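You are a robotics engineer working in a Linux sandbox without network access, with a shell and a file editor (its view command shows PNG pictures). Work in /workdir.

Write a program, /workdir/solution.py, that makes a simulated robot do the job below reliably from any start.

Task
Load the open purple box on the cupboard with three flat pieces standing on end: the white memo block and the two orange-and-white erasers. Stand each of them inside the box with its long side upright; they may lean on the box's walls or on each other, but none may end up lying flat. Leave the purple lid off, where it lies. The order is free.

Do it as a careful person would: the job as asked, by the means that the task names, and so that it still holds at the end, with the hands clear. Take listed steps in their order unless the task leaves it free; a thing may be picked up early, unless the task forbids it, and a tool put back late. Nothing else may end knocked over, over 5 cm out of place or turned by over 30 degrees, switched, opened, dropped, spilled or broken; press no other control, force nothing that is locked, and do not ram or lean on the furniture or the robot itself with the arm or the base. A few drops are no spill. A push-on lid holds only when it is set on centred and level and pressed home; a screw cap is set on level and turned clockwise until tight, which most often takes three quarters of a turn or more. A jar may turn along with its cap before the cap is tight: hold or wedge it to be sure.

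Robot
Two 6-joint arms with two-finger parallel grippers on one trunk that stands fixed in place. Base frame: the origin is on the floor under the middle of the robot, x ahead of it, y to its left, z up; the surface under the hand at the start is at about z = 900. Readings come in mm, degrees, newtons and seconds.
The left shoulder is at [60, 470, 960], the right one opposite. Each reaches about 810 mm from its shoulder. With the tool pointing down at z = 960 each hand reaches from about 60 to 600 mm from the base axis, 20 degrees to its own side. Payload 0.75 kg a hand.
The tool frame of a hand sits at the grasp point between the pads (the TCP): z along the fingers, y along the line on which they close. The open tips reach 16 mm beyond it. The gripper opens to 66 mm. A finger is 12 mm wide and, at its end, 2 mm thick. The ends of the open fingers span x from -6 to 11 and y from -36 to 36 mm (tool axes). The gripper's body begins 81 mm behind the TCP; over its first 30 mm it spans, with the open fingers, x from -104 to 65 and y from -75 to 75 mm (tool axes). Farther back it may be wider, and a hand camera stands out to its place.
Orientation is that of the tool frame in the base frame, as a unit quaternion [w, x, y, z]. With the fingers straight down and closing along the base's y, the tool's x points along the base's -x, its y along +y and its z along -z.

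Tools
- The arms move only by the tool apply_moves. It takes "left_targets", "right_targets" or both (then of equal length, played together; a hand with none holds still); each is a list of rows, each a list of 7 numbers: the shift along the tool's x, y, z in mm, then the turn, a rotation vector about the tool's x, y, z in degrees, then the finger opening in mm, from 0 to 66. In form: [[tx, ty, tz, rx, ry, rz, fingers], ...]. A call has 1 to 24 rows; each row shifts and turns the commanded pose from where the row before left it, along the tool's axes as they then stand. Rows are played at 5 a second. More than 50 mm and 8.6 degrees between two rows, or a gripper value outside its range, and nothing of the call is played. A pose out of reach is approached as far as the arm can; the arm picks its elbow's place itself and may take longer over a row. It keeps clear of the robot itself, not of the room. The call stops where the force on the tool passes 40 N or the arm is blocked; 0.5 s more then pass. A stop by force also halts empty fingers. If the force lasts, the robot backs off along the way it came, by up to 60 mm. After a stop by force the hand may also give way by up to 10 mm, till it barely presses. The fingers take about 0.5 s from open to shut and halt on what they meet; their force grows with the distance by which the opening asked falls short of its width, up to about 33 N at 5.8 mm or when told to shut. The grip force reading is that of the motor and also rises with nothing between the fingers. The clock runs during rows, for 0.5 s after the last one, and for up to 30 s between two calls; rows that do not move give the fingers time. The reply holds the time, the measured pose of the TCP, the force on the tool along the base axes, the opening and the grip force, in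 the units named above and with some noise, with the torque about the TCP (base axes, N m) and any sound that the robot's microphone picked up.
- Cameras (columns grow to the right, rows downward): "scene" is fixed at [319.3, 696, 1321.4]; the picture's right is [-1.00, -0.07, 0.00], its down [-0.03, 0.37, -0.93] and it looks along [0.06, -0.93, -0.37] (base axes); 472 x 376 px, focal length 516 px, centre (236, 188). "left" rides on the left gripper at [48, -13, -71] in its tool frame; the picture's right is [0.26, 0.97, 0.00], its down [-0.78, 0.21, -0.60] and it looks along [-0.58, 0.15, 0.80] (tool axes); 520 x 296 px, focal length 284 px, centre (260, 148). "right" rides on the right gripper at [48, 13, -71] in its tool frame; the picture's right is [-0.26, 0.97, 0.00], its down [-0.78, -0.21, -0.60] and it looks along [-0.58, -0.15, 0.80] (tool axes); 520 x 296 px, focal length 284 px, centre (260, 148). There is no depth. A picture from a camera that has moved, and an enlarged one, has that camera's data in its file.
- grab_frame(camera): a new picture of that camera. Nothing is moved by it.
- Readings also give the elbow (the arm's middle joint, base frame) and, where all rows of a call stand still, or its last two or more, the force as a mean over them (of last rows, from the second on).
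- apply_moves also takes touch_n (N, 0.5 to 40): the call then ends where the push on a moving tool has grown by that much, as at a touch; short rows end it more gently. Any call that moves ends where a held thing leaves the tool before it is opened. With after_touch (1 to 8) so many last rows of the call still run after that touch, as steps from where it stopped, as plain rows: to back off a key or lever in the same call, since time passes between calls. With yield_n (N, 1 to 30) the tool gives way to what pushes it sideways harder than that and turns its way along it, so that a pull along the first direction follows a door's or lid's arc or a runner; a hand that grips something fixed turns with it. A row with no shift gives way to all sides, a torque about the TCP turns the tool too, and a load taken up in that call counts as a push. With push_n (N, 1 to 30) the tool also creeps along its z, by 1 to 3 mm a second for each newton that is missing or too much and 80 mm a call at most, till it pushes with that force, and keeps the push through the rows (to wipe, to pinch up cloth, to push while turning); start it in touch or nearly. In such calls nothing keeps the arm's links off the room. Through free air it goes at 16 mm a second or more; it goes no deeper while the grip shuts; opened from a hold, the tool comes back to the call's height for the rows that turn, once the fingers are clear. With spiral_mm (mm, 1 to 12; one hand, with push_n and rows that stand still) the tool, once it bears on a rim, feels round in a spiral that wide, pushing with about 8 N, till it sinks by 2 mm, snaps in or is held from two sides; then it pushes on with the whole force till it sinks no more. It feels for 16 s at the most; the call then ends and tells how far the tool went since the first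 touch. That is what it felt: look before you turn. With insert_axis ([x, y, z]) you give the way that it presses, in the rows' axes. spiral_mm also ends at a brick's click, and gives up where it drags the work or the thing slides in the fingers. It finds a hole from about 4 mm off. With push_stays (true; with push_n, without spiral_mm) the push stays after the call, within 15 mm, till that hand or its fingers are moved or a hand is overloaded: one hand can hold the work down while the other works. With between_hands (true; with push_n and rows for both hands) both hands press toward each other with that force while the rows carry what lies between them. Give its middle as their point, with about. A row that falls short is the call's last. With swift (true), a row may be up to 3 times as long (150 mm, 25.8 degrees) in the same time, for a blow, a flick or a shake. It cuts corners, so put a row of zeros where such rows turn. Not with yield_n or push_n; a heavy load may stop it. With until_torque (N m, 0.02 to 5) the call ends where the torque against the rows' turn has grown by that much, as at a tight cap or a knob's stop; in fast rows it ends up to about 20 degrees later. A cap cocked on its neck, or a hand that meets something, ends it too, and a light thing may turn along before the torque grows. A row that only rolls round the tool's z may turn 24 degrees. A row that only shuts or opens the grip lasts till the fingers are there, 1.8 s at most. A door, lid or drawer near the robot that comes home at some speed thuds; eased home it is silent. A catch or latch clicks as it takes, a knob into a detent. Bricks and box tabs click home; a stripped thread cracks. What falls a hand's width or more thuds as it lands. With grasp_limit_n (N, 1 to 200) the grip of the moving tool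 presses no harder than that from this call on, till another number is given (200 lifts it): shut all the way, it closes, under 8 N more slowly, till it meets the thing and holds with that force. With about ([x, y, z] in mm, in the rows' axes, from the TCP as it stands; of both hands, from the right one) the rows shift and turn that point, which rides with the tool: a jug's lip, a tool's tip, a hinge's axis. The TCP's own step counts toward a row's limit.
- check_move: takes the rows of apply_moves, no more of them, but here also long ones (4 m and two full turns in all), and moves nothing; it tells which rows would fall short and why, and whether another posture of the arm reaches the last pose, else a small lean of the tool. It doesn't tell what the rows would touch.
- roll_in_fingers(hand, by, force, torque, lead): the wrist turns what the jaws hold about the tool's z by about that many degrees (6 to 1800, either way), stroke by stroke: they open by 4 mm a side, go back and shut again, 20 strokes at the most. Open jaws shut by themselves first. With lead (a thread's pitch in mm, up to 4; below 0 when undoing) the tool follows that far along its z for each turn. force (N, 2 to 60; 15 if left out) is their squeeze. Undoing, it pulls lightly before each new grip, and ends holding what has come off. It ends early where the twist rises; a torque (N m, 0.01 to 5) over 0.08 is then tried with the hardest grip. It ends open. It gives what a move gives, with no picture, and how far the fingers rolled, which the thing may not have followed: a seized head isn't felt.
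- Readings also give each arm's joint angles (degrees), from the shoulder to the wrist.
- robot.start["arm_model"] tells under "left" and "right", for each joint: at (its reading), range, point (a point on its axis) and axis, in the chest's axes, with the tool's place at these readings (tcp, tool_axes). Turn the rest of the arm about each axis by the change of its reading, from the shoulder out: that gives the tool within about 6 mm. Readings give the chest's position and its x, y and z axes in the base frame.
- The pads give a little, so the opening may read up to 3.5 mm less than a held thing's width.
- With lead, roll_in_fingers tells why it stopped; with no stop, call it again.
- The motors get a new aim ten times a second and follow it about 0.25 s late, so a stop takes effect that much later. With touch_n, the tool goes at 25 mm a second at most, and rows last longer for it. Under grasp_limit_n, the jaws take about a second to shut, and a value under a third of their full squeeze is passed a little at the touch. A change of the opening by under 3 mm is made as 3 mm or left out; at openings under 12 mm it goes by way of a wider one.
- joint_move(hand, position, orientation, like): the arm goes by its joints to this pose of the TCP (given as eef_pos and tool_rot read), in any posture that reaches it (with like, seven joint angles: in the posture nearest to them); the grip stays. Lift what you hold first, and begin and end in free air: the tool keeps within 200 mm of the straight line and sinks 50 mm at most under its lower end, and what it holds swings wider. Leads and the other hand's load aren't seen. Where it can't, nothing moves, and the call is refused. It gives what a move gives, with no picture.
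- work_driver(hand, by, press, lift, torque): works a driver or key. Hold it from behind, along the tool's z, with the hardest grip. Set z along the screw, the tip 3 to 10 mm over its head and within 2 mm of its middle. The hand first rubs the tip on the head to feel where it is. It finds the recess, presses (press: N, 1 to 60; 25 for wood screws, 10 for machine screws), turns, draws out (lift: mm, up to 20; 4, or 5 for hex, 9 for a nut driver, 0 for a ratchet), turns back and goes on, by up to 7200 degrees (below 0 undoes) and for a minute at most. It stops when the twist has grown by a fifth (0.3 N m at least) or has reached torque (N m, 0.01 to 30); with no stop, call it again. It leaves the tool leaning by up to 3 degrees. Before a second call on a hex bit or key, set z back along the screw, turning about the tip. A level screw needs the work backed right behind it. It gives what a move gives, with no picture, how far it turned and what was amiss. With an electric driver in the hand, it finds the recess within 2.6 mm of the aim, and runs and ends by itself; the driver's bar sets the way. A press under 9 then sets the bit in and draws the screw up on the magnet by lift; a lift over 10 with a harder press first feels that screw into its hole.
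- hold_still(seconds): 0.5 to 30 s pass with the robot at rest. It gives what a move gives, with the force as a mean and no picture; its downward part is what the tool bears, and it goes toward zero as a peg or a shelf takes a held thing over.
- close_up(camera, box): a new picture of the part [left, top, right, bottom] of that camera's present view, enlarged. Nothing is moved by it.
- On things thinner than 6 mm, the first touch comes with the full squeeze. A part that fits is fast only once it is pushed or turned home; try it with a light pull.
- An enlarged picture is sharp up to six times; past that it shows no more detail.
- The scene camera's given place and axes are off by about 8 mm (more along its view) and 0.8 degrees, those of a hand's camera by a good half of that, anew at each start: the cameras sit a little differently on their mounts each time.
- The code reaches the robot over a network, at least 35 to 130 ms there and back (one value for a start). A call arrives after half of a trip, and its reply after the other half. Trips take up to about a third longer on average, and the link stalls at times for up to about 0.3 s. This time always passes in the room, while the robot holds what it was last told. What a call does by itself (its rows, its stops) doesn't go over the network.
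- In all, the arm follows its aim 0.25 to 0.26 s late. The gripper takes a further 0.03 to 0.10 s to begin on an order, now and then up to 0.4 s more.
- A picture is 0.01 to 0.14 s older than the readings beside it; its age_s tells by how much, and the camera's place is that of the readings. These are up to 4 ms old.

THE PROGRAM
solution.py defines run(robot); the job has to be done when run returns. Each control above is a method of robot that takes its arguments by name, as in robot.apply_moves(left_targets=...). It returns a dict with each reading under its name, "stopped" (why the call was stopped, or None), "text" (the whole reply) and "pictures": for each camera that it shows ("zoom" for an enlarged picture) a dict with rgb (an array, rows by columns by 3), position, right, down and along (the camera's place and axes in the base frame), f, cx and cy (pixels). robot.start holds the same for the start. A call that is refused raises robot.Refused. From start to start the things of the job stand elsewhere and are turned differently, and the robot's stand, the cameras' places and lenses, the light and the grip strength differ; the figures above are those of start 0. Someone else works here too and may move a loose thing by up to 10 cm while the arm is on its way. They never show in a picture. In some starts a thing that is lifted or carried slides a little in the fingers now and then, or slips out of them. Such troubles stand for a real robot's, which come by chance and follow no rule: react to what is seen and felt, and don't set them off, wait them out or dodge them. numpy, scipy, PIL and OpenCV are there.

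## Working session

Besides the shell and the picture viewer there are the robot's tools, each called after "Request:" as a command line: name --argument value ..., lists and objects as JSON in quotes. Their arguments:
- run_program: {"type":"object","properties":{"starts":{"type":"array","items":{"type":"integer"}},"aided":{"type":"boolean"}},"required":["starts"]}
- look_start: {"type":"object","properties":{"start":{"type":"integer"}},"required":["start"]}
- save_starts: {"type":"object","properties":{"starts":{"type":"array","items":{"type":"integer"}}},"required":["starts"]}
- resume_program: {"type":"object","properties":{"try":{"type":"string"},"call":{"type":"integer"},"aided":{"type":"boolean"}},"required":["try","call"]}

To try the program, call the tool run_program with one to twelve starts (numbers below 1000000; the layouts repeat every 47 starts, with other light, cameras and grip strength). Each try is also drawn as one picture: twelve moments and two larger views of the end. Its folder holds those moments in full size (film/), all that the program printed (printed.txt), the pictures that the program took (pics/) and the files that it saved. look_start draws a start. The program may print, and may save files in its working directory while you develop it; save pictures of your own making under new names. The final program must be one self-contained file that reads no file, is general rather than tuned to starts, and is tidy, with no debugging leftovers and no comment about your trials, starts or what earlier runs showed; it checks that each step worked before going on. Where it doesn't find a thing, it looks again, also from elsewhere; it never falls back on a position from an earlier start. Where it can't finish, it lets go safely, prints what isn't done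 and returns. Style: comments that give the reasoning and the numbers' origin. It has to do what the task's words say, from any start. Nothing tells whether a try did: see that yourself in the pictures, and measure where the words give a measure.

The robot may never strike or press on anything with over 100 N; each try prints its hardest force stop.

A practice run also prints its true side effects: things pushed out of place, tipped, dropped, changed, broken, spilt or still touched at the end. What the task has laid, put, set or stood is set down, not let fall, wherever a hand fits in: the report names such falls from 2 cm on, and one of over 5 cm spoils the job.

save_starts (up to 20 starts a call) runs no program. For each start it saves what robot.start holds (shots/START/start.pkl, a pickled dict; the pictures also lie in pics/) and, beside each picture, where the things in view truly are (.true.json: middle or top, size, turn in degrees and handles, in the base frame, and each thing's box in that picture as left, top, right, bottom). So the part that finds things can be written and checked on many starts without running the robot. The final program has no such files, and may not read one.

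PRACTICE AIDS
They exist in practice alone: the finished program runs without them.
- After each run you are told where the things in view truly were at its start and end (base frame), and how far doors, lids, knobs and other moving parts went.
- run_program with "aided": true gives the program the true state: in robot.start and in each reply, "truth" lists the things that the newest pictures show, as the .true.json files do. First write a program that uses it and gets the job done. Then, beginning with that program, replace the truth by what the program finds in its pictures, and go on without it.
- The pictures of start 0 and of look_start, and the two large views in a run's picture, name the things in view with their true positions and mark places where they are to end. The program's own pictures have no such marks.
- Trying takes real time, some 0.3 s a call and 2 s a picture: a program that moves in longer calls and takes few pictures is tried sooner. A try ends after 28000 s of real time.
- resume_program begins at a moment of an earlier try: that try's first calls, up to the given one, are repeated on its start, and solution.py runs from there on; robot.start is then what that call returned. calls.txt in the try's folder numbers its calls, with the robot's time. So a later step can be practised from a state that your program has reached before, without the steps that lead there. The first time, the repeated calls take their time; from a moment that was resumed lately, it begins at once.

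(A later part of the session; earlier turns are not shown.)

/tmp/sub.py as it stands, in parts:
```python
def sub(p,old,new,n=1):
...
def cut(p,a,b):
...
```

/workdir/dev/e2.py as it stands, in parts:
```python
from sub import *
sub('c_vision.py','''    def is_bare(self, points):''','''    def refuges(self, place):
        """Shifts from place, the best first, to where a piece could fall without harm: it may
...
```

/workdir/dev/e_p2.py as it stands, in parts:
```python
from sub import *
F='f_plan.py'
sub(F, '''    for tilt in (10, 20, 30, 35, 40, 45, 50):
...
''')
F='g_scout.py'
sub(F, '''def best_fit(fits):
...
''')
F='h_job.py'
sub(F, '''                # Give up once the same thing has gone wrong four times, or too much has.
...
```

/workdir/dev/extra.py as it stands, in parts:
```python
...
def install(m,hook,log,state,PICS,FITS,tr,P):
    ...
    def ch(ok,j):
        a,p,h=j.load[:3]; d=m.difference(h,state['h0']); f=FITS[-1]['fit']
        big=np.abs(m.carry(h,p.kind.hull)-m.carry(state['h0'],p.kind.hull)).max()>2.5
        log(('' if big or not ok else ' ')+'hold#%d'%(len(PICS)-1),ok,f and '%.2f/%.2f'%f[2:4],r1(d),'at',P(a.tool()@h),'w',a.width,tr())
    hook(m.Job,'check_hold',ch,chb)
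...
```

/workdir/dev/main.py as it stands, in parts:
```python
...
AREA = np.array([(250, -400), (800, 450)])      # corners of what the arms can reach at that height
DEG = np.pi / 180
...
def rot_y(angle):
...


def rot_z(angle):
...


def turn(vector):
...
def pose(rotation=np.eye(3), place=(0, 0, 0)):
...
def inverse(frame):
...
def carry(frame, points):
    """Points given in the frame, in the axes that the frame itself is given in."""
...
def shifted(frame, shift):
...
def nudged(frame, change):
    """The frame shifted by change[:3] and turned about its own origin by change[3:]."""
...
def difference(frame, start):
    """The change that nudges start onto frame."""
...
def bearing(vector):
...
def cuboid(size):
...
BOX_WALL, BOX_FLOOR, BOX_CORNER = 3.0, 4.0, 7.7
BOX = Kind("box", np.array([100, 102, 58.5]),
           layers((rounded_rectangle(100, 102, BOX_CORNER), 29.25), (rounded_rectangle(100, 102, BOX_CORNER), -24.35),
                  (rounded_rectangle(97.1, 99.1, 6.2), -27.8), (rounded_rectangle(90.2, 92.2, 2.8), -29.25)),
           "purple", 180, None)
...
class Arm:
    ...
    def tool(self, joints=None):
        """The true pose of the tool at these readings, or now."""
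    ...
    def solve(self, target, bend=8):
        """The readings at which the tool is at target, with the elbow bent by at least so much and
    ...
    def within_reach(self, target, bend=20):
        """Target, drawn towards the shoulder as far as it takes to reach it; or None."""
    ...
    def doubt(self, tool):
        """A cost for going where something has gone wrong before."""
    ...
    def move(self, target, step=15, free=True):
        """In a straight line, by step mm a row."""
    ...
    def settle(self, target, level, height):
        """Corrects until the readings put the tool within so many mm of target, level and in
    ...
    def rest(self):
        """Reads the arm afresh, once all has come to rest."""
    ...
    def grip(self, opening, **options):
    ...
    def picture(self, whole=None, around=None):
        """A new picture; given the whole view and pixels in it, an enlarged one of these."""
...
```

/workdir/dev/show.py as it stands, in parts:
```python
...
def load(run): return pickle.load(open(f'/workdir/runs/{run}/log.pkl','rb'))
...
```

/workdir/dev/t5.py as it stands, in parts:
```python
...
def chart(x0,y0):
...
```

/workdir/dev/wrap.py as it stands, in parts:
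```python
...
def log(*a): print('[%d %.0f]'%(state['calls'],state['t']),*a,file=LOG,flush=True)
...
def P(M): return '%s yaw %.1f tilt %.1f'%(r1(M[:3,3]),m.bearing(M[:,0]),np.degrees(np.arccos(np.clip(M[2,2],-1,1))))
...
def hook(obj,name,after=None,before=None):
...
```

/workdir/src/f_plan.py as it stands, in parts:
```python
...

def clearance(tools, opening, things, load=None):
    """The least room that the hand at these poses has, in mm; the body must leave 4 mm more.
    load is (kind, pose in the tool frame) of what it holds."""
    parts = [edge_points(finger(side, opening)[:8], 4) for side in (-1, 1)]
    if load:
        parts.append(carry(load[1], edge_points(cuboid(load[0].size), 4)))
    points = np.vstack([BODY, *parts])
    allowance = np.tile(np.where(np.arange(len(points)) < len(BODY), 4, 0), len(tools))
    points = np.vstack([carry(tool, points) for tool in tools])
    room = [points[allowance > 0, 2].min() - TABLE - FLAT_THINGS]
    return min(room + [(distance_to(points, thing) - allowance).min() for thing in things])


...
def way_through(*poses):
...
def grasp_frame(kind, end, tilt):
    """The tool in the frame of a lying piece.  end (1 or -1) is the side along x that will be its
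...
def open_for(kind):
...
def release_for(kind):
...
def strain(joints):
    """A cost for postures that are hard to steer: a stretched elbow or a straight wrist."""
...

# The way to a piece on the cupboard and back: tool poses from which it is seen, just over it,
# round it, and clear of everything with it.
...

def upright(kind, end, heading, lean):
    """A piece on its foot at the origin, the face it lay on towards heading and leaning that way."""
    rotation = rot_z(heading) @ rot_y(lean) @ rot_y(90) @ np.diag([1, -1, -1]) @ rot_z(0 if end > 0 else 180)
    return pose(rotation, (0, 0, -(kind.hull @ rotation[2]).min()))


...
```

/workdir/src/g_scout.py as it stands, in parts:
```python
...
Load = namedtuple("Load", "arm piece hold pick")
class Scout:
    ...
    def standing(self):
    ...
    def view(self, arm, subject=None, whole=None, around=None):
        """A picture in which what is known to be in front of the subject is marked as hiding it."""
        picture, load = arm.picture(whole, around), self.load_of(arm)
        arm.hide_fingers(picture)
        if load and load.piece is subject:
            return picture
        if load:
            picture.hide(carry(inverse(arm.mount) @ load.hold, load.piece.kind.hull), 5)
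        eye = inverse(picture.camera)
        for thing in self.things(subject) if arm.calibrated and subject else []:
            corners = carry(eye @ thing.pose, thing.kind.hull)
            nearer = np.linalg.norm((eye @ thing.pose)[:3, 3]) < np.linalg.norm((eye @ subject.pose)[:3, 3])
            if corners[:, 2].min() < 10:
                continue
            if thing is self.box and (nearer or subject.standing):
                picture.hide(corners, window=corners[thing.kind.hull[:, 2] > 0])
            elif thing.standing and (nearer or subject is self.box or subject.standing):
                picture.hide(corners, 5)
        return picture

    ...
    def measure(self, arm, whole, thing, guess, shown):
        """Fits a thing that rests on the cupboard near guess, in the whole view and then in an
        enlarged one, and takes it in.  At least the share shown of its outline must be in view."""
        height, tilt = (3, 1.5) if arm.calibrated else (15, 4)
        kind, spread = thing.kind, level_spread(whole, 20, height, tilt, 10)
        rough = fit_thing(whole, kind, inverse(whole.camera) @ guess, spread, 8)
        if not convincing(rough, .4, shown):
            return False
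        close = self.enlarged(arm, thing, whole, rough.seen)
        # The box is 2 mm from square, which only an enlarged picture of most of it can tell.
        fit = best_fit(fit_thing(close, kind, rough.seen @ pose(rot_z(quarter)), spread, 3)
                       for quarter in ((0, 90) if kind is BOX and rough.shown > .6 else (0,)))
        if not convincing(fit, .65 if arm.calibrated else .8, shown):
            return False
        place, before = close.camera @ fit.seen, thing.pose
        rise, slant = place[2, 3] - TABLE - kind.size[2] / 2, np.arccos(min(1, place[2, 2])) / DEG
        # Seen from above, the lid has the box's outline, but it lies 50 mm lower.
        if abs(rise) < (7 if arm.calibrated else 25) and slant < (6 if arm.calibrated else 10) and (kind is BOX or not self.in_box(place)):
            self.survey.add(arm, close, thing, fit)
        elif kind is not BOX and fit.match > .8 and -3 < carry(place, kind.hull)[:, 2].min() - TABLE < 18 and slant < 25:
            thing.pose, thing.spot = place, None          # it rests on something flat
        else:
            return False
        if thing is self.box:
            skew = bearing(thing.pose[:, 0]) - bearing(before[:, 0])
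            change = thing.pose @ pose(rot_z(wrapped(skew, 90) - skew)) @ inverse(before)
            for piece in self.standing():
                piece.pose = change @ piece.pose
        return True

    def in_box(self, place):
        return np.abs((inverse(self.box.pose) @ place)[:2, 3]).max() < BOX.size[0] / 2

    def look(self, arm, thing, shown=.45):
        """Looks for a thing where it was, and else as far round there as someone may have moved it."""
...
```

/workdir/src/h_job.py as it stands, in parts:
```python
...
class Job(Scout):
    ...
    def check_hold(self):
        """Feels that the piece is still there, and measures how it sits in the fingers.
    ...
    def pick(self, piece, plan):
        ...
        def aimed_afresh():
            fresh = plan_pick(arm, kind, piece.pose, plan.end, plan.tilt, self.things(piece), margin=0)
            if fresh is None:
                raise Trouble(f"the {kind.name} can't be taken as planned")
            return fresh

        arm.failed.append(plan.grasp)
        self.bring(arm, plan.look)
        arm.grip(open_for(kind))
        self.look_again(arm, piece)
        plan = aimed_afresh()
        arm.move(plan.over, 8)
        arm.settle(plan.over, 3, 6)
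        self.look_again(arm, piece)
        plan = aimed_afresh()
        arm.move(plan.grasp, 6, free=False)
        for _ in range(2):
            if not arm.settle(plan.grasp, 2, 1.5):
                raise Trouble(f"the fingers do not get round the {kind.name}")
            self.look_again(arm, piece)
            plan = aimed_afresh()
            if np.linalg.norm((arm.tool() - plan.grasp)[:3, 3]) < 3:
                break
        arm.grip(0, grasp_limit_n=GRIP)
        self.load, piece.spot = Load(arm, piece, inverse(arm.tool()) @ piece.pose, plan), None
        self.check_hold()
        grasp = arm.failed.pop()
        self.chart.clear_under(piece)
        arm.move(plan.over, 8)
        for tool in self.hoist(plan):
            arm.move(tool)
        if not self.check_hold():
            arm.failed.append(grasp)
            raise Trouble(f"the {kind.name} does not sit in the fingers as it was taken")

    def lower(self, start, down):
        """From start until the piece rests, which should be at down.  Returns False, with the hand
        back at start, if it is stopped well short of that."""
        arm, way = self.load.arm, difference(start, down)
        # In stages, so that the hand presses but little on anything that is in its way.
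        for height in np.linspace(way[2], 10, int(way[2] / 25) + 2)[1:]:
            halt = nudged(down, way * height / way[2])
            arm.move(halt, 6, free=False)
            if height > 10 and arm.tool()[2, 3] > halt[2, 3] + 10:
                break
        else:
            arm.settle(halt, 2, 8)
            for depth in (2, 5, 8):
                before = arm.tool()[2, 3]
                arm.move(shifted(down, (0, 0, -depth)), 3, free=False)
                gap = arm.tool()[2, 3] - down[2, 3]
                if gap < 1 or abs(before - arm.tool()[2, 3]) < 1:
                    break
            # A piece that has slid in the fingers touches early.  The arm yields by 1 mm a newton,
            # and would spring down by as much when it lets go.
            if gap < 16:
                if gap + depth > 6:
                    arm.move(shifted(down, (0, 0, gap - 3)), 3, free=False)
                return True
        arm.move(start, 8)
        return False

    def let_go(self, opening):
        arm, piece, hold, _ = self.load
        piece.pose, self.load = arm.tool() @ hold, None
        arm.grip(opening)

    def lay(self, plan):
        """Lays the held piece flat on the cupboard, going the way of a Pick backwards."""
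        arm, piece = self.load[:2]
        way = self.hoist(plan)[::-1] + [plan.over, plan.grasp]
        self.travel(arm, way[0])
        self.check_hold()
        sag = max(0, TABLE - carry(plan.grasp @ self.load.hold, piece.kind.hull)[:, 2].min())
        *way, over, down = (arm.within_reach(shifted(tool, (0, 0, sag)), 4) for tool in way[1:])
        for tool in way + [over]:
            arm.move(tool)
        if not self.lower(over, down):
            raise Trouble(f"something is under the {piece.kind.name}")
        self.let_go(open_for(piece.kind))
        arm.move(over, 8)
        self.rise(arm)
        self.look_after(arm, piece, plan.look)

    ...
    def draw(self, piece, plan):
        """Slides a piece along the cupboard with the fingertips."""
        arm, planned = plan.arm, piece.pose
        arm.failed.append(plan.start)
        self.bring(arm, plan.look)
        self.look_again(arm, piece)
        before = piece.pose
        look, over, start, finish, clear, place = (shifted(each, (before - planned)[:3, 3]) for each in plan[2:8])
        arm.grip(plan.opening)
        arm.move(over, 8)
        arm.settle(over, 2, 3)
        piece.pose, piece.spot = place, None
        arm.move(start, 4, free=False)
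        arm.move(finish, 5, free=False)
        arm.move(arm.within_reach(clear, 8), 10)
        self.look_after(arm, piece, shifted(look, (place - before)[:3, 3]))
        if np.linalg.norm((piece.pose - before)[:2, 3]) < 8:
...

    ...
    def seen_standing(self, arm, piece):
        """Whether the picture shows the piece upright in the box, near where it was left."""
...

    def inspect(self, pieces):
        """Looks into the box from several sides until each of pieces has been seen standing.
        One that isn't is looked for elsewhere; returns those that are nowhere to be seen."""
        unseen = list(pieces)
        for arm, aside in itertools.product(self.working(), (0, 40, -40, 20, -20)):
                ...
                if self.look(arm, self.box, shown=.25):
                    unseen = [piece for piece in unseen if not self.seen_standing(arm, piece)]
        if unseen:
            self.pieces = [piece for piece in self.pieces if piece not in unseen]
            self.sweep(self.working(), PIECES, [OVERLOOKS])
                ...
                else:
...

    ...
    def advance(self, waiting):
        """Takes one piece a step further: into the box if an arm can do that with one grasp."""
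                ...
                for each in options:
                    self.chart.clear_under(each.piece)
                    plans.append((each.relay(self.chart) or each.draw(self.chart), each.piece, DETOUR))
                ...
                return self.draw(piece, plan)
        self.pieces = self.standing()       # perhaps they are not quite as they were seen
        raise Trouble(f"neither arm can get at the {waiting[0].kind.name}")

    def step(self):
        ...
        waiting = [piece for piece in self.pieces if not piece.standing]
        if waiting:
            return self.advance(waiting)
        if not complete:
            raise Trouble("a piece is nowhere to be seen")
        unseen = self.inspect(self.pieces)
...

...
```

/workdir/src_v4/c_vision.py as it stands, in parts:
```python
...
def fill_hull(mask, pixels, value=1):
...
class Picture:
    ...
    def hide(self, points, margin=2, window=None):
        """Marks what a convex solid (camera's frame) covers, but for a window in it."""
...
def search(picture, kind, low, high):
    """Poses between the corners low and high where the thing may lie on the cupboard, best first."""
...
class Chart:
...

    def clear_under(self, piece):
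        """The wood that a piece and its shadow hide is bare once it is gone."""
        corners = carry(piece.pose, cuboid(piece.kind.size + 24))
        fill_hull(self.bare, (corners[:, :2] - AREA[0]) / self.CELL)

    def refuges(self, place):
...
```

```bash
cd /workdir; for d in runs/039_*; do echo == $d; grep -E 'RESULT|TROUBLE|UNSEEN|STOP' $d/log.txt | cut -c1-150; done
```

```text
== runs/039_start118
[167 191] RESULT lift e45 gap 0.6 lift 5.9 foot 910.0 tilt 91 -> 90 moved [ 0.  1. -6.] hand [ 0.6 -0.7  0.9] True 
[178 200] RESULT light e46 gap 4.9 lift 0.0 foot 906.0 tilt 89 -> 90 moved [ 0. -1. -2.] hand [-0.2 -0.   0. ] True 
[193 216] RESULT deep e47 gap 0.7 lift 0.4 foot 904.0 tilt 90 -> 90 moved [1. 1. 0.] hand [-0.1  0.8  1. ] True 
[207 229] RESULT lift e45 gap 1.2 lift 5.8 foot 910.0 tilt 91 -> 90 moved [ 0.  0. -6.] hand [-0.1  0.8  3.4] True 
[218 239] RESULT light e48 gap 1.3 lift 0.0 foot 904.0 tilt 90 -> 90 moved [1. 1. 0.] hand [-0.3  0.2 -0.4] True 
[233 254] RESULT deep e47 gap 1.1 lift 0.4 foot 904.0 tilt 91 -> 90 moved [1. 1. 0.] hand [0.3 1.1 0.6] True 
[247 267] RESULT lift e47 gap 1.1 lift 3.5 foot 907.0 tilt 91 -> 90 moved [ 1.  0. -3.] hand [0.5 0.2 2.1] True 
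[258 278] RESULT light e47 gap 0.7 lift 0.0 foot 904.0 tilt 91 -> 90 moved [1. 1. 0.] hand [0.1 1.2 0.8] True 
[273 295] RESULT deep e48 gap 1.6 lift 0.4 foot 904.0 tilt 90 -> 90 moved [0. 0. 0.] hand [0.1 0.8 0.9] True 
[287 308] RESULT lift e46 gap 1.0 lift 7.6 foot 912.0 tilt 91 -> 90 moved [ 0.  1. -8.] hand [-0.1  0.2  0.9] True 
[298 318] RESULT light e48 gap 1.1 lift 0.0 foot 904.0 tilt 90 -> 90 moved [1. 1. 0.] hand [ 1.  -0.9 -0.6] True 
[313 333] RESULT deep e46 gap 2.1 lift 0.2 foot 904.0 tilt 90 -> 90 moved [0. 0. 0.] hand [-0.6 -0.2 -0.7] True 
[327 346] RESULT lift e47 gap 1.2 lift 2.9 foot 906.0 tilt 90 -> 90 moved [ 0.  0. -3.] hand [ 0.  -0.1  2. ] True 
[338 356] RESULT light e46 gap 1.9 lift 0.0 foot 904.0 tilt 90 -> 90 moved [0. 0. 0.] hand [0.4 0.8 1. ] True 
[353 371] RESULT deep e49 gap 1.4 lift 0.2 foot 904.0 tilt 90 -> 90 moved [1. 1. 0.] hand [-0.4  0.1  0.2] True 
[367 385] RESULT lift e48 gap 2.8 lift 3.5 foot 907.0 tilt 89 -> 90 moved [ 2. -3. -4.] hand [-0.1  0.   0.8] True 
[378 395] RESULT light e48 gap 4.4 lift 0.0 foot 904.0 tilt 88 -> 90 moved [ 0. -1.  0.] hand [-0.4  0.3 -2. ] True 
[393 411] RESULT deep e46 gap 1.2 lift 0.6 foot 904.0 tilt 90 -> 90 moved [0. 1. 0.] hand [0.2 0.9 0.7] True 
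[407 425] RESULT lift e45 gap 0.8 lift 4.2 foot 908.0 tilt 91 -> 90 moved [ 0.  0. -4.] hand [0.1 0.3 1.6] True 
[418 435] RESULT light e46 gap 1.0 lift 0.0 foot 904.0 tilt 91 -> 90 moved [0. 1. 0.] hand [-0.1  1.1  0.6] True 
[433 451] RESULT deep e45 gap 1.2 lift 0.2 foot 904.0 tilt 90 -> 90 moved [1. 1. 0.] hand [0.1 0.9 1.1] True 
[447 464] RESULT lift e45 gap 1.4 lift 16.0 foot 921.0 tilt 92 -> 88 moved [  5.   7. -18.] hand [-0.6  1.4  2.7] True 
[458 477] RESULT light e54 gap 0.8 lift 0.0 foot 904.0 tilt 91 -> 90 moved [0. 1. 0.] hand [-0.2  1.2  1. ] True 
[473 493] RESULT deep e48 gap 0.5 lift 0.4 foot 904.0 tilt 90 -> 90 moved [0. 1. 0.] hand [ 0.2 -0.1 -0. ] True 
[487 506] RESULT lift e47 gap 1.1 lift 2.9 foot 907.0 tilt 91 -> 90 moved [ 2.  1. -3.] hand [-0.1  0.4  5. ] True 
[498 517] RESULT light e48 gap 1.0 lift 0.0 foot 904.0 tilt 91 -> 90 moved [0. 1. 0.] hand [ 0.  -0.1 -0.3] True 
[513 533] RESULT deep e48 gap 0.9 lift 0.3 foot 904.0 tilt 90 -> 90 moved [1. 1. 0.] hand [-0.2  0.9  0.9] True 
== runs/039_start141
[193 218] RESULT lift e54 gap -0.0 lift 4.1 foot 909.0 tilt 87 -> 90 moved [-3. -2. -5.] hand [-0.1  0.4  1.9] True 
[204 228] RESULT light e53 gap 4.7 lift 0.0 foot 904.0 tilt 87 -> 90 moved [-1. -1.  0.] hand [ 0.2 -1.6 -5.7] True 
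[219 244] RESULT deep e53 gap 2.0 lift 0.9 foot 904.0 tilt 85 -> 90 moved [-1. -2.  0.] hand [ 0.4 -0.8 -2.7] True 
[233 259] RESULT lift e53 gap 4.7 lift 3.4 foot 907.0 tilt 86 -> 90 moved [-2. -3. -4.] hand [0.8 0.2 2.3] True 
[244 269] RESULT light e52 gap 4.9 lift 0.0 foot 904.0 tilt 86 -> 90 moved [-1. -2.  0.] hand [-0.3 -1.1 -8.7] True 
[259 285] RESULT deep e55 gap 2.5 lift -0.0 foot 904.0 tilt 87 -> 90 moved [-1. -2.  0.] hand [ 0.1 -1.6 -3.9] True 
[273 300] RESULT lift e53 gap 2.9 lift 3.9 foot 908.0 tilt 87 -> 90 moved [-1.  0. -5.] hand [-0.2  0.5  4.3] True 
[284 310] RESULT light e55 gap 2.5 lift 0.0 foot 904.0 tilt 87 -> 90 moved [ 0. -2.  0.] hand [-1.3 -0.8 -5. ] True 
[299 326] RESULT deep e53 gap 4.0 lift 0.9 foot 904.0 tilt 86 -> 90 moved [-1. -2.  0.] hand [ 0.5 -1.  -1.8] True 
[304 332] HOLD UNSEEN
[313 341] RESULT lift e55 gap -0.1 lift 5.2 foot 909.0 tilt 85 -> 90 moved [ 3. -2. -6.] hand [-0.3 -0.2  1. ] False 
[324 352] RESULT light e51 gap 3.6 lift 0.0 foot 904.0 tilt 87 -> 90 moved [ 0. -2.  0.] hand [-0.7 -0.1 -8.3] True 
[339 368] RESULT deep e52 gap 2.1 lift 0.7 foot 904.0 tilt 87 -> 90 moved [ 0. -2.  0.] hand [ 0.1 -0.7 -2.3] True 
[353 383] RESULT lift e52 gap 4.7 lift 3.2 foot 908.0 tilt 86 -> 90 moved [ 0. -2. -4.] hand [-0.2  0.5  2.3] True 
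[364 393] RESULT light e54 gap 4.8 lift 0.0 foot 904.0 tilt 86 -> 90 moved [ 0. -2.  0.] hand [-0.7 -0.7 -8.6] True 
[379 410] RESULT deep e55 gap 4.1 lift 0.0 foot 904.0 tilt 88 -> 90 moved [ 0. -1.  0.] hand [-0.7 -0.8 -1.9] True 
[393 424] RESULT lift e55 gap 2.4 lift 6.8 foot 911.0 tilt 89 -> 90 moved [-3. -1. -7.] hand [0.5 0.  1. ] True 
[404 434] RESULT light e55 gap 3.0 lift 0.0 foot 904.0 tilt 86 -> 90 moved [ 0. -2.  0.] hand [-0.5 -0.4 -6.6] True 
[419 451] RESULT deep e55 gap 2.8 lift 0.1 foot 904.0 tilt 87 -> 90 moved [ 0. -1.  0.] hand [ -2.4  -4.9 -13.3] True 
[433 466] RESULT lift e52 gap 7.1 lift 4.7 foot 909.0 tilt 86 -> 90 moved [-4. -3. -6.] hand [-0.2  0.2  2.5] False 
[438 471] HOLD UNSEEN
[444 477] RESULT light e55 gap -0.3 lift 0.0 foot 904.0 tilt 87 -> 90 moved [-2. -1. -1.] hand [-0.2  0.2 -0.4] False 
[449 482] HOLD UNSEEN
[459 493] RESULT deep e54 gap -0.2 lift 0.2 foot 904.0 tilt 87 -> 90 moved [-2.  0. -1.] hand [ 0.2 -0.5 -2.1] True 
[464 499] HOLD UNSEEN
[473 509] RESULT lift e53 gap 4.3 lift 3.6 foot 908.0 tilt 83 -> 90 moved [-1. -4. -5.] hand [0.7 0.1 4. ] True 
[473 509] TROUBLE in move a straight way is out of the right arm's reach
[588 652] RESULT lift e72 gap 0.5 lift 3.8 foot 908.0 tilt 87 -> 90 moved [-1. -2. -4.] hand [-0.6 -0.2  0.4] True 
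[599 662] RESULT light e72 gap 1.1 lift 0.0 foot 904.0 tilt 87 -> 90 moved [-1. -2.  0.] hand [-0.6  0.5 -1.2] True 
[614 681] RESULT deep e79 gap 1.3 lift 0.3 foot 904.0 tilt 86 -> 90 moved [-1. -2.  0.] hand [ 0.9 -2.2 -0.9] True 
[628 697] RESULT lift e73 gap 0.2 lift 3.0 foot 907.0 tilt 87 -> 90 moved [-1. -1. -3.] hand [-1.4  0.1  0.8] True 
[639 707] RESULT light e74 gap 1.0 lift 0.0 foot 904.0 tilt 87 -> 90 moved [-1. -1.  0.] hand [-0.7 -0.1 -1.9] True 
[654 726] RESULT deep e79 gap 2.2 lift -0.1 foot 904.0 tilt 86 -> 90 moved [-2. -1.  1.] hand [-0.6 -0.4 -2. ] False 
[668 742] RESULT lift e74 gap 1.0 lift 0.4 foot 905.0 tilt 87 -> 90 moved [ 0. -2. -1.] hand [0.7 0.4 4.1] True 
[679 752] RESULT light e72 gap 1.4 lift 0.0 foot 904.0 tilt 87 -> 90 moved [ 0. -2.  0.] hand [ 0.  -0.5 -1.2] True 
[694 770] RESULT deep e79 gap 1.7 lift 0.2 foot 904.0 tilt 86 -> 90 moved [ 0. -1.  0.] hand [-0.4 -0.4 -0.2] True 
[708 785] RESULT lift e73 gap 0.8 lift 0.8 foot 906.0 tilt 87 -> 89 moved [ 0.  0. -2.] hand [0.3 0.4 2. ] True 
[719 795] RESULT light e73 gap 1.7 lift 0.0 foot 904.0 tilt 87 -> 90 moved [ 0. -2.  0.] hand [-0.3  0.2 -2.3] True 
[724 803] HOLD UNSEEN
[734 817] RESULT deep e72 gap -1.0 lift 0.1 foot 904.0 tilt 72 -> 70 moved [0. 1. 0.] hand [-0.2 -0.9 -1.2] False 
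[748 832] RESULT lift e83 gap 9.0 lift 0.0 foot 911.0 tilt 84 -> 90 moved [ 38. -10.  -7.] hand [ 0.4 -0.2  2.1] False 
[751 840] TROUBLE in check_hold the eraser is not in the fingers
[874 980] RESULT lift e35 gap 10.7 lift 1.8 foot 904.0 tilt 90 -> 90 moved [0. 4. 0.] hand [ 0.2 -0.2  1.4] False 
[877 985] TROUBLE in check_hold the memo block is not in the fingers
== runs/039_start147
[182 198] RESULT lift e67 gap -0.7 lift 3.1 foot 907.0 tilt 88 -> 90 moved [-3.  1. -3.] hand [0.4 0.3 0.5] True 
[193 210] RESULT light e68 gap 0.3 lift 0.0 foot 904.0 tilt 87 -> 90 moved [0. 1. 0.] hand [-0.  -0.3  0.3] True 
[208 225] RESULT deep e69 gap -1.0 lift 0.4 foot 904.0 tilt 88 -> 90 moved [0. 1. 0.] hand [ 0.   0.7 -0.7] True 
[222 239] RESULT lift e66 gap -0.6 lift 1.3 foot 905.0 tilt 87 -> 90 moved [-1.  2. -1.] hand [ 0.1 -0.1  1.6] True 
[233 248] RESULT light e64 gap -0.4 lift 0.0 foot 904.0 tilt 87 -> 90 moved [-2.  1.  0.] hand [ 0.  -0.3  0.4] True 
[248 264] RESULT deep e68 gap -1.3 lift 0.4 foot 904.0 tilt 88 -> 90 moved [-1.  1.  0.] hand [-0.1  0.  -0. ] False 
[262 278] RESULT lift e68 gap -0.4 lift 3.2 foot 907.0 tilt 88 -> 90 moved [ 3.  3. -4.] hand [0.3 0.1 1. ] True 
[273 289] RESULT light e66 gap -0.2 lift 0.0 foot 904.0 tilt 87 -> 90 moved [-1.  1.  0.] hand [-0.  -0.2  0.2] False 
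[288 304] RESULT deep e68 gap -0.9 lift 0.5 foot 904.0 tilt 88 -> 90 moved [0. 1. 0.] hand [-0.1 -0.3  0.3] True 
[302 319] RESULT lift e70 gap -0.5 lift 3.3 foot 909.0 tilt 88 -> 90 moved [ 1.  0. -5.] hand [ 0.9 -0.4  3.1] False 
[313 330] RESULT light e69 gap -0.2 lift 0.0 foot 904.0 tilt 87 -> 90 moved [0. 1. 0.] hand [ 0.1 -0.3  0.3] True 
[328 346] RESULT deep e69 gap -0.7 lift 0.5 foot 904.0 tilt 87 -> 90 moved [0. 2. 0.] hand [-0.1 -0.2  0.3] True 
[342 360] RESULT lift e68 gap -0.5 lift 1.3 foot 905.0 tilt 88 -> 90 moved [ 0.  3. -2.] hand [0.3 0.2 0.9] True 
[353 371] RESULT light e69 gap 0.2 lift 0.0 foot 904.0 tilt 87 -> 90 moved [0. 2. 0.] hand [-0.1 -0.3  0.4] False 
[368 387] RESULT deep e68 gap -0.7 lift 1.1 foot 904.0 tilt 87 -> 90 moved [0. 2. 0.] hand [-0.1 -0.4  0.5] False 
[382 400] RESULT lift e68 gap -0.6 lift 2.8 foot 906.0 tilt 88 -> 90 moved [ 0.  1. -3.] hand [-0.1 -0.7  3.3] True 
[393 411] RESULT light e67 gap -0.2 lift 0.0 foot 904.0 tilt 87 -> 90 moved [-1.  0.  0.] hand [ 0.1 -0.2  0.2] False 
[408 427] RESULT deep e67 gap -1.1 lift 0.8 foot 904.0 tilt 87 -> 90 moved [0. 1. 0.] hand [-0.  -0.2  0.3] False 
[422 440] RESULT lift e68 gap -0.3 lift 3.1 foot 907.0 tilt 88 -> 90 moved [ 4.  3. -4.] hand [ 0.1 -0.2  2. ] True 
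[433 451] RESULT light e68 gap -0.0 lift 0.0 foot 904.0 tilt 87 -> 90 moved [-1.  1.  0.] hand [ 0.  -0.2  0.2] True 
[448 467] RESULT deep e67 gap -0.7 lift 0.3 foot 904.0 tilt 88 -> 90 moved [-1.  1.  0.] hand [-0.1 -0.3  0.2] True 
[462 481] RESULT lift e66 gap -0.6 lift 2.4 foot 906.0 tilt 88 -> 90 moved [-2.  2. -3.] hand [0.9 0.2 2.7] True 
[473 493] RESULT light e69 gap 0.5 lift 0.0 foot 904.0 tilt 87 -> 90 moved [0. 2. 0.] hand [ 0.2  0.5 -0.9] True 
[488 508] RESULT deep e68 gap -0.9 lift 0.4 foot 904.0 tilt 88 -> 90 moved [0. 2. 0.] hand [-0.1  0.  -0. ] True 
[502 522] RESULT lift e71 gap -0.6 lift 1.4 foot 905.0 tilt 88 -> 90 moved [ 0.  2. -1.] hand [0.5 0.  1.5] True 
[513 532] RESULT light e68 gap 0.8 lift 0.0 foot 904.0 tilt 87 -> 90 moved [0. 1. 0.] hand [ 0.1  0.5 -0.9] True 
[528 548] RESULT deep e68 gap -0.9 lift 0.5 foot 904.0 tilt 88 -> 90 moved [-1.  1.  0.] hand [-0.  -0.2  0.3] True 
== runs/039_start151
[151 162] TROUBLE in pick the eraser is not quite where it was
[200 220] RESULT lift e52 gap 4.6 lift 3.2 foot 907.0 tilt 87 -> 90 moved [-1. -1. -4.] hand [-0.2  0.8  2.3] True 
[211 230] RESULT light e51 gap 4.5 lift 0.0 foot 904.0 tilt 87 -> 90 moved [ 0. -1.  0.] hand [-1.1 -0.8 -3.2] True 
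[226 246] RESULT deep e50 gap 12.3 lift 0.4 foot 904.0 tilt 85 -> 90 moved [-2.  0. -1.] hand [-0.2 -0.5 -2.9] True 
[240 260] RESULT lift e51 gap 4.6 lift 3.8 foot 907.0 tilt 86 -> 90 moved [-2.  0. -3.] hand [0. 0. 4.] True 
[251 270] RESULT light e49 gap 5.2 lift 0.0 foot 904.0 tilt 86 -> 90 moved [-1. -1.  0.] hand [-0.1 -1.5 -7.3] True 
[266 285] RESULT deep e50 gap 4.7 lift 0.5 foot 904.0 tilt 86 -> 90 moved [-3.  0.  0.] hand [ 0.1 -0.1 -0.5] True 
[280 299] RESULT lift e51 gap 4.9 lift 4.1 foot 908.0 tilt 87 -> 90 moved [-2. -1. -5.] hand [0.  0.1 1.9] True 
[291 309] RESULT light e52 gap 4.6 lift 0.0 foot 904.0 tilt 87 -> 90 moved [-2.  0.  0.] hand [-1.  -1.  -5.3] True 
[306 324] RESULT deep e52 gap 4.1 lift 0.9 foot 904.0 tilt 86 -> 90 moved [-2.  0.  0.] hand [-0.9  0.6 -1.3] True 
[320 338] RESULT lift e50 gap 10.3 lift 1.7 foot 905.0 tilt 86 -> 90 moved [-3.  1. -2.] hand [0.1 0.1 2. ] True 
[331 348] RESULT light e52 gap 4.3 lift 0.0 foot 904.0 tilt 87 -> 90 moved [-1.  0.  0.] hand [-0.9 -1.5 -4.5] True 
[346 364] RESULT deep e47 gap 11.4 lift 0.3 foot 904.0 tilt 86 -> 90 moved [-2. -1.  0.] hand [-2.2  0.5 -6.8] True 
[360 378] RESULT lift e48 gap 4.6 lift 6.8 foot 911.0 tilt 87 -> 90 moved [-2.  0. -7.] hand [-0.   0.7  1.8] True 
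[371 388] RESULT light e52 gap 5.1 lift 0.0 foot 904.0 tilt 87 -> 90 moved [-1. -1.  0.] hand [-1.2 -1.4 -4.4] True 
[386 404] RESULT deep e51 gap 4.8 lift 0.5 foot 904.0 tilt 87 -> 90 moved [-1.  0.  0.] hand [-1.1 -0.5 -2.5] True 
[400 417] RESULT lift e51 gap 4.4 lift 5.6 foot 910.0 tilt 87 -> 90 moved [-3.  1. -6.] hand [-0.2  0.3  2.8] True 
[411 427] RESULT light e52 gap 4.3 lift 0.0 foot 904.0 tilt 87 -> 90 moved [-2.  0.  0.] hand [-1.7 -0.6 -5. ] True 
[426 443] RESULT deep e51 gap 6.7 lift 1.1 foot 904.0 tilt 85 -> 90 moved [-2.  0.  0.] hand [-0.3  0.2 -2. ] True 
[440 457] RESULT lift e52 gap 4.8 lift 3.3 foot 907.0 tilt 86 -> 180 moved [-36. -13. -29.] hand [-0.  -0.   2.5] False FELL
== runs/039_start158
[173 181] RESULT lift e42 gap 0.3 lift 0.0 foot 904.0 tilt 88 -> 90 moved [ 0. -1.  0.] hand [-0.1 -0.2  1.7] True 
[184 192] RESULT light e47 gap -0.1 lift 0.0 foot 904.0 tilt 87 -> 90 moved [ 0. -1.  0.] hand [-0.3 -0.4 -0.8] True 
[199 207] RESULT deep e49 gap -0.8 lift 0.4 foot 904.0 tilt 88 -> 90 moved [0. 0. 0.] hand [-0.6 -0.1 -1.3] True 
[213 219] RESULT lift e45 gap -0.9 lift 0.6 foot 905.0 tilt 88 -> 90 moved [-2. -1. -1.] hand [ 0.7 -0.5  7.2] True 
[224 229] RESULT light e47 gap 0.3 lift 0.0 foot 904.0 tilt 87 -> 90 moved [ 0. -1.  0.] hand [-0.4  0.5  0. ] True 
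[239 245] RESULT deep e51 gap -1.0 lift 0.3 foot 904.0 tilt 88 -> 90 moved [-1.  0.  0.] hand [-0.7  0.5 -0.2] True 
[253 257] RESULT lift e45 gap -1.1 lift 5.9 foot 910.0 tilt 89 -> 90 moved [-2.  1. -6.] hand [-0.2  0.3  2.4] True 
[264 267] RESULT light e49 gap 0.4 lift 0.0 foot 905.0 tilt 88 -> 90 moved [-1. -1. -1.] hand [-0.4  0.5 -0.2] True 
[279 281] RESULT deep e48 gap -0.4 lift 0.3 foot 904.0 tilt 88 -> 90 moved [-1.  0.  0.] hand [-0.4  0.5  0.1] True 
[293 293] RESULT lift e49 gap -1.0 lift 6.3 foot 911.0 tilt 89 -> 90 moved [ 0.  0. -7.] hand [0.1 0.5 3. ] True 
[304 303] RESULT light e47 gap -0.8 lift 0.0 foot 904.0 tilt 88 -> 90 moved [-1.  0.  0.] hand [-1.3  0.2 -0.8] True 
[319 318] RESULT deep e47 gap -0.3 lift 0.6 foot 904.0 tilt 87 -> 90 moved [-1. -1.  0.] hand [0.2 0.1 1. ] True 
[333 331] RESULT lift e45 gap 0.3 lift 7.9 foot 912.0 tilt 87 -> 180 moved [-25. -28. -34.] hand [ 0.  -0.   0.7] False FELL
== runs/039_start159
[156 161] STOP time_s: 161.0
[156 161] TROUBLE in send the right arm stopped in row 2 (right hand): the force on the tool passed its limit at 40 N (the readings are from after the
[172 179] RESULT lift e33 gap -1.2 lift -0.1 foot 904.0 tilt 91 -> 90 moved [0. 1. 0.] hand [-0.1  0.1 -0.2] True 
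[183 188] RESULT light e46 gap 1.9 lift 0.0 foot 905.0 tilt 93 -> 90 moved [ 2. -1. -2.] hand [-0.4  0.8 -0.1] True 
[198 205] RESULT deep e49 gap 2.5 lift -0.1 foot 906.0 tilt 93 -> 92 moved [ 1. -3. -1.] hand [ 0.  -0.2 -0.4] True 
[212 221] RESULT lift e53 gap 3.0 lift 7.0 foot 915.0 tilt 97 -> 91 moved [  5.  -1. -11.] hand [-0.1  0.1  0.9] True 
[223 233] RESULT light e51 gap 2.4 lift 0.0 foot 906.0 tilt 94 -> 90 moved [ 3. -4. -3.] hand [ 1.  -1.9 -0.6] True 
[238 257] RESULT deep e58 gap 14.6 lift 0.7 foot 918.0 tilt 91 -> 180 moved [-34.  -4. -39.] hand [ 0.  -0.1  0.4] False FELL
== runs/039_start165
[129 144] TROUBLE in pick the eraser is no longer where it was
[182 212] RESULT lift e33 gap 1.1 lift 3.5 foot 907.0 tilt 88 -> 90 moved [-1. -1. -3.] hand [-0.5  0.2  0.8] True 
[193 221] RESULT light e38 gap 2.2 lift 0.0 foot 904.0 tilt 87 -> 90 moved [-1. -2.  0.] hand [-0.6  0.4  0.2] True 
[208 237] RESULT deep e37 gap 1.6 lift 0.9 foot 904.0 tilt 87 -> 90 moved [-1. -1.  0.] hand [-0.3  0.1  0.2] True 
[222 251] RESULT lift e35 gap 1.7 lift 0.5 foot 904.0 tilt 87 -> 90 moved [-1. -1.  0.] hand [-0.2  0.   0.1] True 
[233 260] RESULT light e37 gap 2.3 lift 0.0 foot 904.0 tilt 87 -> 90 moved [-1. -1.  0.] hand [-0.3 -0.  -1.7] True 
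[248 276] RESULT deep e37 gap 3.2 lift 0.5 foot 904.0 tilt 86 -> 90 moved [-1. -2.  0.] hand [-0.2  0.1  0.3] True 
[262 289] RESULT lift e36 gap 1.9 lift 0.3 foot 904.0 tilt 87 -> 90 moved [ 0. -2.  0.] hand [ 0.3 -0.   0.2] True 
[273 298] RESULT light e37 gap 2.0 lift 0.0 foot 904.0 tilt 87 -> 90 moved [ 0. -2.  0.] hand [-0.2 -0.2 -0.3] True 
[288 313] RESULT deep e37 gap 1.2 lift 0.9 foot 904.0 tilt 87 -> 90 moved [-1. -1.  0.] hand [-0.1  0.   0.2] True 
[302 327] RESULT lift e35 gap 1.6 lift 0.1 foot 904.0 tilt 87 -> 90 moved [-1. -1.  0.] hand [-0.3  0.1  0.2] True 
[313 337] RESULT light e37 gap 1.6 lift 0.0 foot 904.0 tilt 87 -> 90 moved [-1. -1.  0.] hand [-0.2  0.3  0.3] True 
[328 353] RESULT deep e36 gap 0.9 lift 0.4 foot 904.0 tilt 87 -> 90 moved [-1. -1.  0.] hand [-0.3  0.   0.2] True 
[342 367] RESULT lift e36 gap 1.4 lift 1.6 foot 905.0 tilt 87 -> 90 moved [-1. -1. -1.] hand [ 0.1  0.2 -0.4] True 
[353 376] RESULT light e37 gap 2.2 lift 0.0 foot 904.0 tilt 87 -> 90 moved [ 0. -1.  0.] hand [-0.1  0.   0.2] True 
[368 392] RESULT deep e37 gap 1.2 lift 0.5 foot 904.0 tilt 87 -> 90 moved [-1. -2.  0.] hand [-0.1  0.1  0.3] True 
[382 405] RESULT lift e36 gap 4.7 lift 5.0 foot 909.0 tilt 86 -> 90 moved [ 1. -3. -5.] hand [-0.1  0.1  3.5] True 
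[393 415] RESULT light e36 gap 1.8 lift 0.0 foot 904.0 tilt 87 -> 90 moved [ 0. -1.  0.] hand [-0.2  0.1  0.4] True 
[408 430] RESULT deep e36 gap 1.6 lift 0.7 foot 904.0 tilt 87 -> 90 moved [-1. -2.  0.] hand [-0.4  0.   0.1] True 
[422 444] RESULT lift e38 gap 1.5 lift 0.4 foot 904.0 tilt 87 -> 90 moved [-1. -2.  0.] hand [-0.4  0.1  0.3] True 
[433 453] RESULT light e37 gap 1.8 lift 0.0 foot 904.0 tilt 87 -> 90 moved [-1. -1.  0.] hand [-0.5 -1.2 -4.3] True 
[448 468] RESULT deep e36 gap 1.2 lift 0.4 foot 904.0 tilt 87 -> 90 moved [-1. -1.  0.] hand [-0.2 -0.   0.2] True 
[462 482] RESULT lift e36 gap 1.4 lift 1.2 foot 905.0 tilt 87 -> 90 moved [-1. -1. -1.] hand [-0.1 -0.   0.5] True 
[473 492] RESULT light e38 gap 0.9 lift 0.0 foot 904.0 tilt 88 -> 90 moved [-1. -1.  0.] hand [0.1 0.2 0.6] True 
[488 508] RESULT deep e35 gap 1.1 lift 0.9 foot 904.0 tilt 87 -> 90 moved [-1. -2.  0.] hand [-0.3  0.   0.2] True 
[502 520] RESULT lift e34 gap 1.9 lift 0.2 foot 904.0 tilt 87 -> 90 moved [-1. -2.  0.] hand [-0.3 -0.   0.2] True 
[513 530] RESULT light e36 gap 1.8 lift 0.0 foot 904.0 tilt 87 -> 90 moved [ 0. -1.  0.] hand [-0.1  0.3  0.4] True 
[528 546] RESULT deep e37 gap 1.2 lift 0.9 foot 904.0 tilt 87 -> 90 moved [-1. -2.  0.] hand [-0.2  0.   0.3] True 
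== runs/039_start71
[134 151] STOP time_s: 150.7
[134 151] TROUBLE in send the right arm stopped in row 1 (right hand): the held thing left the tool; the commanded pose is now the measured one
[186 220] RESULT lift e41 gap 0.8 lift 3.0 foot 907.0 tilt 87 -> 90 moved [ 0. -4. -3.] hand [ 0.7 -0.5  2.9] True 
[197 230] RESULT light e42 gap 0.5 lift 0.0 foot 904.0 tilt 87 -> 90 moved [0. 0. 0.] hand [-0.2 -0.  -0.2] True 
[212 246] RESULT deep e40 gap 0.7 lift 0.8 foot 904.0 tilt 87 -> 90 moved [-1.  0.  0.] hand [-0.6 -0.3 -0.9] True 
[226 259] RESULT lift e41 gap 1.3 lift 5.1 foot 909.0 tilt 87 -> 90 moved [-4. -1. -6.] hand [ 0.5 -0.1  2.5] True 
[237 270] RESULT light e41 gap 0.9 lift 0.0 foot 904.0 tilt 87 -> 90 moved [ 0. -1.  0.] hand [-0.4 -0.3 -0.4] True 
[252 286] RESULT deep e39 gap 1.9 lift 0.5 foot 904.0 tilt 86 -> 90 moved [-1.  0.  0.] hand [ 0.1 -0.   0.7] True 
[266 299] RESULT lift e39 gap 1.9 lift 9.1 foot 913.0 tilt 87 -> 180 moved [-18. -32. -34.] hand [1.2 0.4 1.3] False FELL
```

```bash
cd /workdir; rm -rf src_v5; cp -r src src_v5; grep -h 'inspected, unseen' runs/0{29,30,31,33}_*/log.txt | sed 's/.*inspected//' | sort | uniq -c; cat runs/033_start165/printed.txt; cat dev/sub.py; cd dev; python3 - <<'EOF'
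from sub import *
F='h_job.py'
old=cut(F,'    def lower(self, start, down):','    def let_go(')
new='''    def foot_at(self, tool):
        """The height of the held piece's lowest point with the hand at this pose."""
        return carry(tool @ self.load.hold, self.load.piece.kind.hull)[:, 2].min()

    def lower(self, start, down):
        """From start until the piece rests, which should be at down.  Returns False, with the hand
        back at start, if something stops it short of that."""
        arm, way, ground = self.load.arm, difference(start, down), self.foot_at(down)
        # In stages, so that the hand presses but little on anything that is in its way.
        for height in np.linspace(way[2], 10, int(way[2] / 25) + 2)[1:]:
            halt = nudged(down, way * height / way[2])
            arm.move(halt, 6, free=False)
            if height > 10 and arm.tool()[2, 3] > halt[2, 3] + 10:
                break
        else:
            arm.settle(halt, 2, 8)
            # Dropped by even a few mm, a piece on end may bounce over, so it is let go while it is
            # pressed down with some 6 N: the arm yields by 1 mm a newton.
            for _ in range(4):
                before = arm.tool()[2, 3]
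                arm.move(shifted(down, (0, 0, before - down[2, 3] - 6)), 3, free=False)
                if before - arm.tool()[2, 3] < 1.5:
                    break
            # The hold is known to 5 mm in height; a piece that touches earlier must have slid.
            if self.foot_at(arm.tool()) > ground + 7:
                self.check_hold()
            if self.foot_at(arm.tool()) < ground + 8:
                return True
        arm.move(start, 8)
        return False

'''
sub(F,old,new)
sub(F,"sag = max(0, TABLE - carry(plan.grasp @ self.load.hold, piece.kind.hull)[:, 2].min())","sag = max(0, TABLE - self.foot_at(plan.grasp))")
EOF
```

```text
      7 , unseen ['eraser']
      1 , unseen ['memo block']
     34 , unseen []
All three pieces were stood in the box. The last look did not show one eraser.
done t 703.7 calls 671
def sub(p,old,new,n=1):
    p='/workdir/src/'+p; s=open(p).read(); assert s.count(old)==n,(p,old,s.count(old)); open(p,'w').write(s.replace(old,new))
def cut(p,a,b):
    s=open('/workdir/src/'+p).read(); i=s.index(a); return s[i:s.index(b,i)]
```

```bash
cd /workdir/dev; python3 - <<'EOF'
from sub import *
F='f_plan.py'
sub(F,'''def clearance(tools,''','''def lies_in(box, place):
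    return np.abs(carry(inverse(box.pose), place[:3, 3])[:2]).max() < BOX.size[0] / 2


def clearance(tools,''')
old=cut(F,'# The way to a piece on the cupboard and back','def upright(')
new='''# The way to a piece that lies flat, and back: tool poses from which it is seen, just over it,
# round it, and clear of everything with it.
Pick = namedtuple("Pick", "arm end tilt opening look over grasp lifted cost")


def plan_pick(arm, kind, place, end, tilt, things, margin=1):
    grasp, opening = place @ grasp_frame(kind, end, tilt), open_for(kind)
    if any(thing.kind is BOX and lies_in(thing, place) for thing in things):
        # It has fallen over in the box.  The fingers open less, and lean away from a wall as little
        # as they must, raised so that the lower tip stays off the floor.
        opening = release_for(kind)
        grasps = (shifted(place @ pose(turn((roll, 0, 0))) @ grasp_frame(kind, end, tilt),
                          (0, 0, opening / 2 * np.sin(abs(roll) * DEG))) for roll in (0, 5, -5, 10, -10, 15, -15))
        grasp = max(grasps, key=lambda tool: min(4, clearance([tool], opening, things)))
    over = shifted(grasp, (0, 0, kind.size[2] + 6) - 8 * grasp[:3, 2] * (1, 1, 0))
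    joints = [arm.solve(tool, 5 + 7 * margin) for tool in (grasp, over)]
    if joints[0] is None or joints[1] is None:
        return None
    # The camera is underneath and sees the piece best from farther back along the fingers.
    look = arm.within_reach(shifted(grasp, (0, 0, 10) - 70 * grasp[:3, 2]))
    lifted = arm.within_reach(shifted(over, (0, 0, 100)))
    if look is None or lifted is None or np.linalg.norm((look - over)[:2, 3]) > 75:
        return None
    room = min(clearance(way_through(lifted, look, over, grasp), opening, things),
               clearance(way_through(over, lifted), kind.size[1], things, (kind, inverse(grasp) @ place)))
    if room < 1.5 + 2 * margin:
        return None
    cost = strain(joints[1]) + arm.doubt(grasp) + max(0, 10 - room) / 4
    return Pick(arm, end, tilt, opening, look, over, grasp, lifted, cost)


'''
sub(F,old,new)
F='g_scout.py'
sub(F,'''    def in_box(self, place):
        return np.abs((inverse(self.box.pose) @ place)[:2, 3]).max() < BOX.size[0] / 2

''','')
sub(F,'''        if abs(rise) < (7 if arm.calibrated else 25) and slant < (6 if arm.calibrated else 10) and (kind is BOX or not self.in_box(place)):
''','''        level = (abs(rise) < 7 and slant < 6) if arm.calibrated else (abs(rise) < 25 and slant < 10)
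        if level and (kind is BOX or not lies_in(self.box, place)):
''')
old=cut(F,'            nearer = np.linalg.norm((eye','        return picture\n\n    def enlarged')
new='''            nearer = np.linalg.norm((eye @ thing.pose)[:3, 3]) < np.linalg.norm((eye @ subject.pose)[:3, 3])
            if corners[:, 2].min() < 10 or not (nearer or lies_in(self.box, subject.pose)):
                continue
            if thing is self.box:
                picture.hide(corners, window=corners[thing.kind.hull[:, 2] > 0])
            elif thing.standing:
                picture.hide(corners, 5)
'''
sub(F,old,new)
F='h_job.py'
sub(F,'''        arm.grip(open_for(kind))
        self.look_again''','''        arm.grip(plan.opening)
        self.look_again''')
sub(F,'''        self.load, piece.spot = Load(arm, piece, inverse(arm.tool()) @ piece.pose, plan), None
        self.check_hold()
        grasp = arm.failed.pop()
        self.chart.clear_under(piece)
''','''        # The pads centre the piece and turn it square to them.
        place = carry(inverse(arm.tool()), piece.pose[:3, 3]) * (1, 0, 1)
        hold = pose(grasp_frame(kind, plan.end, plan.tilt)[:3, :3].T, place)
        self.load, piece.spot = Load(arm, piece, hold, plan), None
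        self.check_hold()
        grasp = arm.failed.pop()
        self.chart.clear_under(piece, self.box)
''')
sub(F,"self.chart.clear_under(each.piece)","self.chart.clear_under(each.piece, self.box)")
sub(F,'''    def inspect(self, pieces):
        """Looks into the box from several sides until each of pieces has been seen standing.
        One that isn't is looked for elsewhere; returns those that are nowhere to be seen."""
''','''    def seen_fallen(self, arm, piece):
        """Whether the picture shows the piece flat in the box; it then has to be taken up again."""
        whole, middle = self.view(arm, piece), self.box.pose[:2, 3]
        piece.standing = not any(
            lies_in(self.box, guess) and self.measure(arm, whole, piece, shifted(guess, (0, 0, BOX_FLOOR)), .5)
            for guess in search(whole, piece.kind, middle - 30, middle + 30))
        return not piece.standing

    def inspect(self, pieces):
        """Looks into the box from several sides until each of pieces has been seen in it.
        One that isn't is looked for elsewhere; returns those that are nowhere to be seen."""
''')
sub(F,'''                    unseen = [piece for piece in unseen if not self.seen_standing(arm, piece)]
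''','''                    unseen = [piece for piece in unseen
                              if not (self.seen_standing(arm, piece) or self.seen_fallen(arm, piece))]
''')
sub(F,'''        self.pieces = self.standing()       # perhaps they are not quite as they were seen
''','''        # Perhaps those on the cupboard are not quite as they were seen.
        self.pieces = [piece for piece in self.pieces if lies_in(self.box, piece.pose)]
''')
sub(F,'''        if waiting:
            return self.advance(waiting)
''','''        if waiting:
            # One that has fallen over in the box is in the way of the others.
            return self.advance([piece for piece in waiting if lies_in(self.box, piece.pose)] or waiting)
''')
F='c_vision.py'
sub(F,'''    def clear_under(self, piece):
        """The wood that a piece and its shadow hide is bare once it is gone."""
        corners = carry(piece.pose, cuboid(piece.kind.size + 24))
        fill_hull(self.bare, (corners[:, :2] - AREA[0]) / self.CELL)
''','''    def clear_under(self, piece, box):
        """The wood that a piece and its shadow hide is bare once it is gone; the box stays."""
        for thing, margin, bare in ((piece, 24, 1), (box, 0, 0)):
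            corners = carry(thing.pose, cuboid(thing.kind.size + margin))
            fill_hull(self.bare, (corners[:, :2] - AREA[0]) / self.CELL, bare)
''')
EOF
cd ..; ./build.sh; grep -n "in_box\|clear_under\|Pick(" src/*.py dev/t5.py
cat >> dev/extra.py <<'EOF'
    hook(m.Job,'seen_fallen',lambda r,j,a,p: log('fallen#%d'%(len(PICS)-1),r,FITS[-1]['fit'] and '%.2f/%.2f'%FITS[-1]['fit'][2:4],P(p.pose)))
    if 'topple' in mode:
        # lets an eraser go leaning backwards, to practise fetching it out again
        l0=m.Job.let_go; count=[0]; which=int(mode[mode.index('topple')+1])
        def lg(j,o):
            a,p,h,_=j.load; T=a.tool()@h
            if p.kind.name=='eraser' and abs(T[2,0])>.9:
                count[0]+=1
                if count[0]==which:
                    f=m.rot_z(m.bearing(a.tool()[:,2])); foot=T[:3,3]-(0,0,31)
                    R=m.pose(place=foot+(0,0,1.5)-3*f[:,0])@m.pose(f@m.rot_y(-15)@f.T)@m.pose(place=-foot)
                    t=a.tool(); a.move(m.shifted(t,(0,0,4)),3); a.move(R@t,3); log('TOPPLING')
                    l0(j,o); a.rest(); p.pose=T; a.move(m.shifted(t,(0,0,3)),3); return
            l0(j,o)
        m.Job.let_go=lg
EOF
echo "topple 1" > dev/mode.txt; cp dev/wrapper.py solution.py
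```

```text
src/c_vision.py:300:    def clear_under(self, piece, box):
src/f_plan.py:107:    return Pick(arm, end, tilt, opening, look, over, grasp, lifted, cost)
src/h_job.py:99:        self.chart.clear_under(piece, self.box)
src/h_job.py:365:                    self.chart.clear_under(each.piece, self.box)
dev/t5.py:34:    def pick(p,pl): j.load=m.Load(pl.arm,p,m.inverse(pl.grasp)@p.pose,pl); out.append('| %s %s a%d c%.1f'%(p.kind.name[:3],pl.arm.name[0],pl.tilt,pl.cost)); j.chart.clear_under(p); t1=time.time(); h=j.hoist(pl); out.append('E%.0f>%.0f(%.0f,%.1fs)'%(edge(p.pose[:3,3]),edge((h[-1]@j.load.hold)[:3,3]),np.linalg.norm((h[-1]-pl.over)[:2,3]),time.time()-t1))
```

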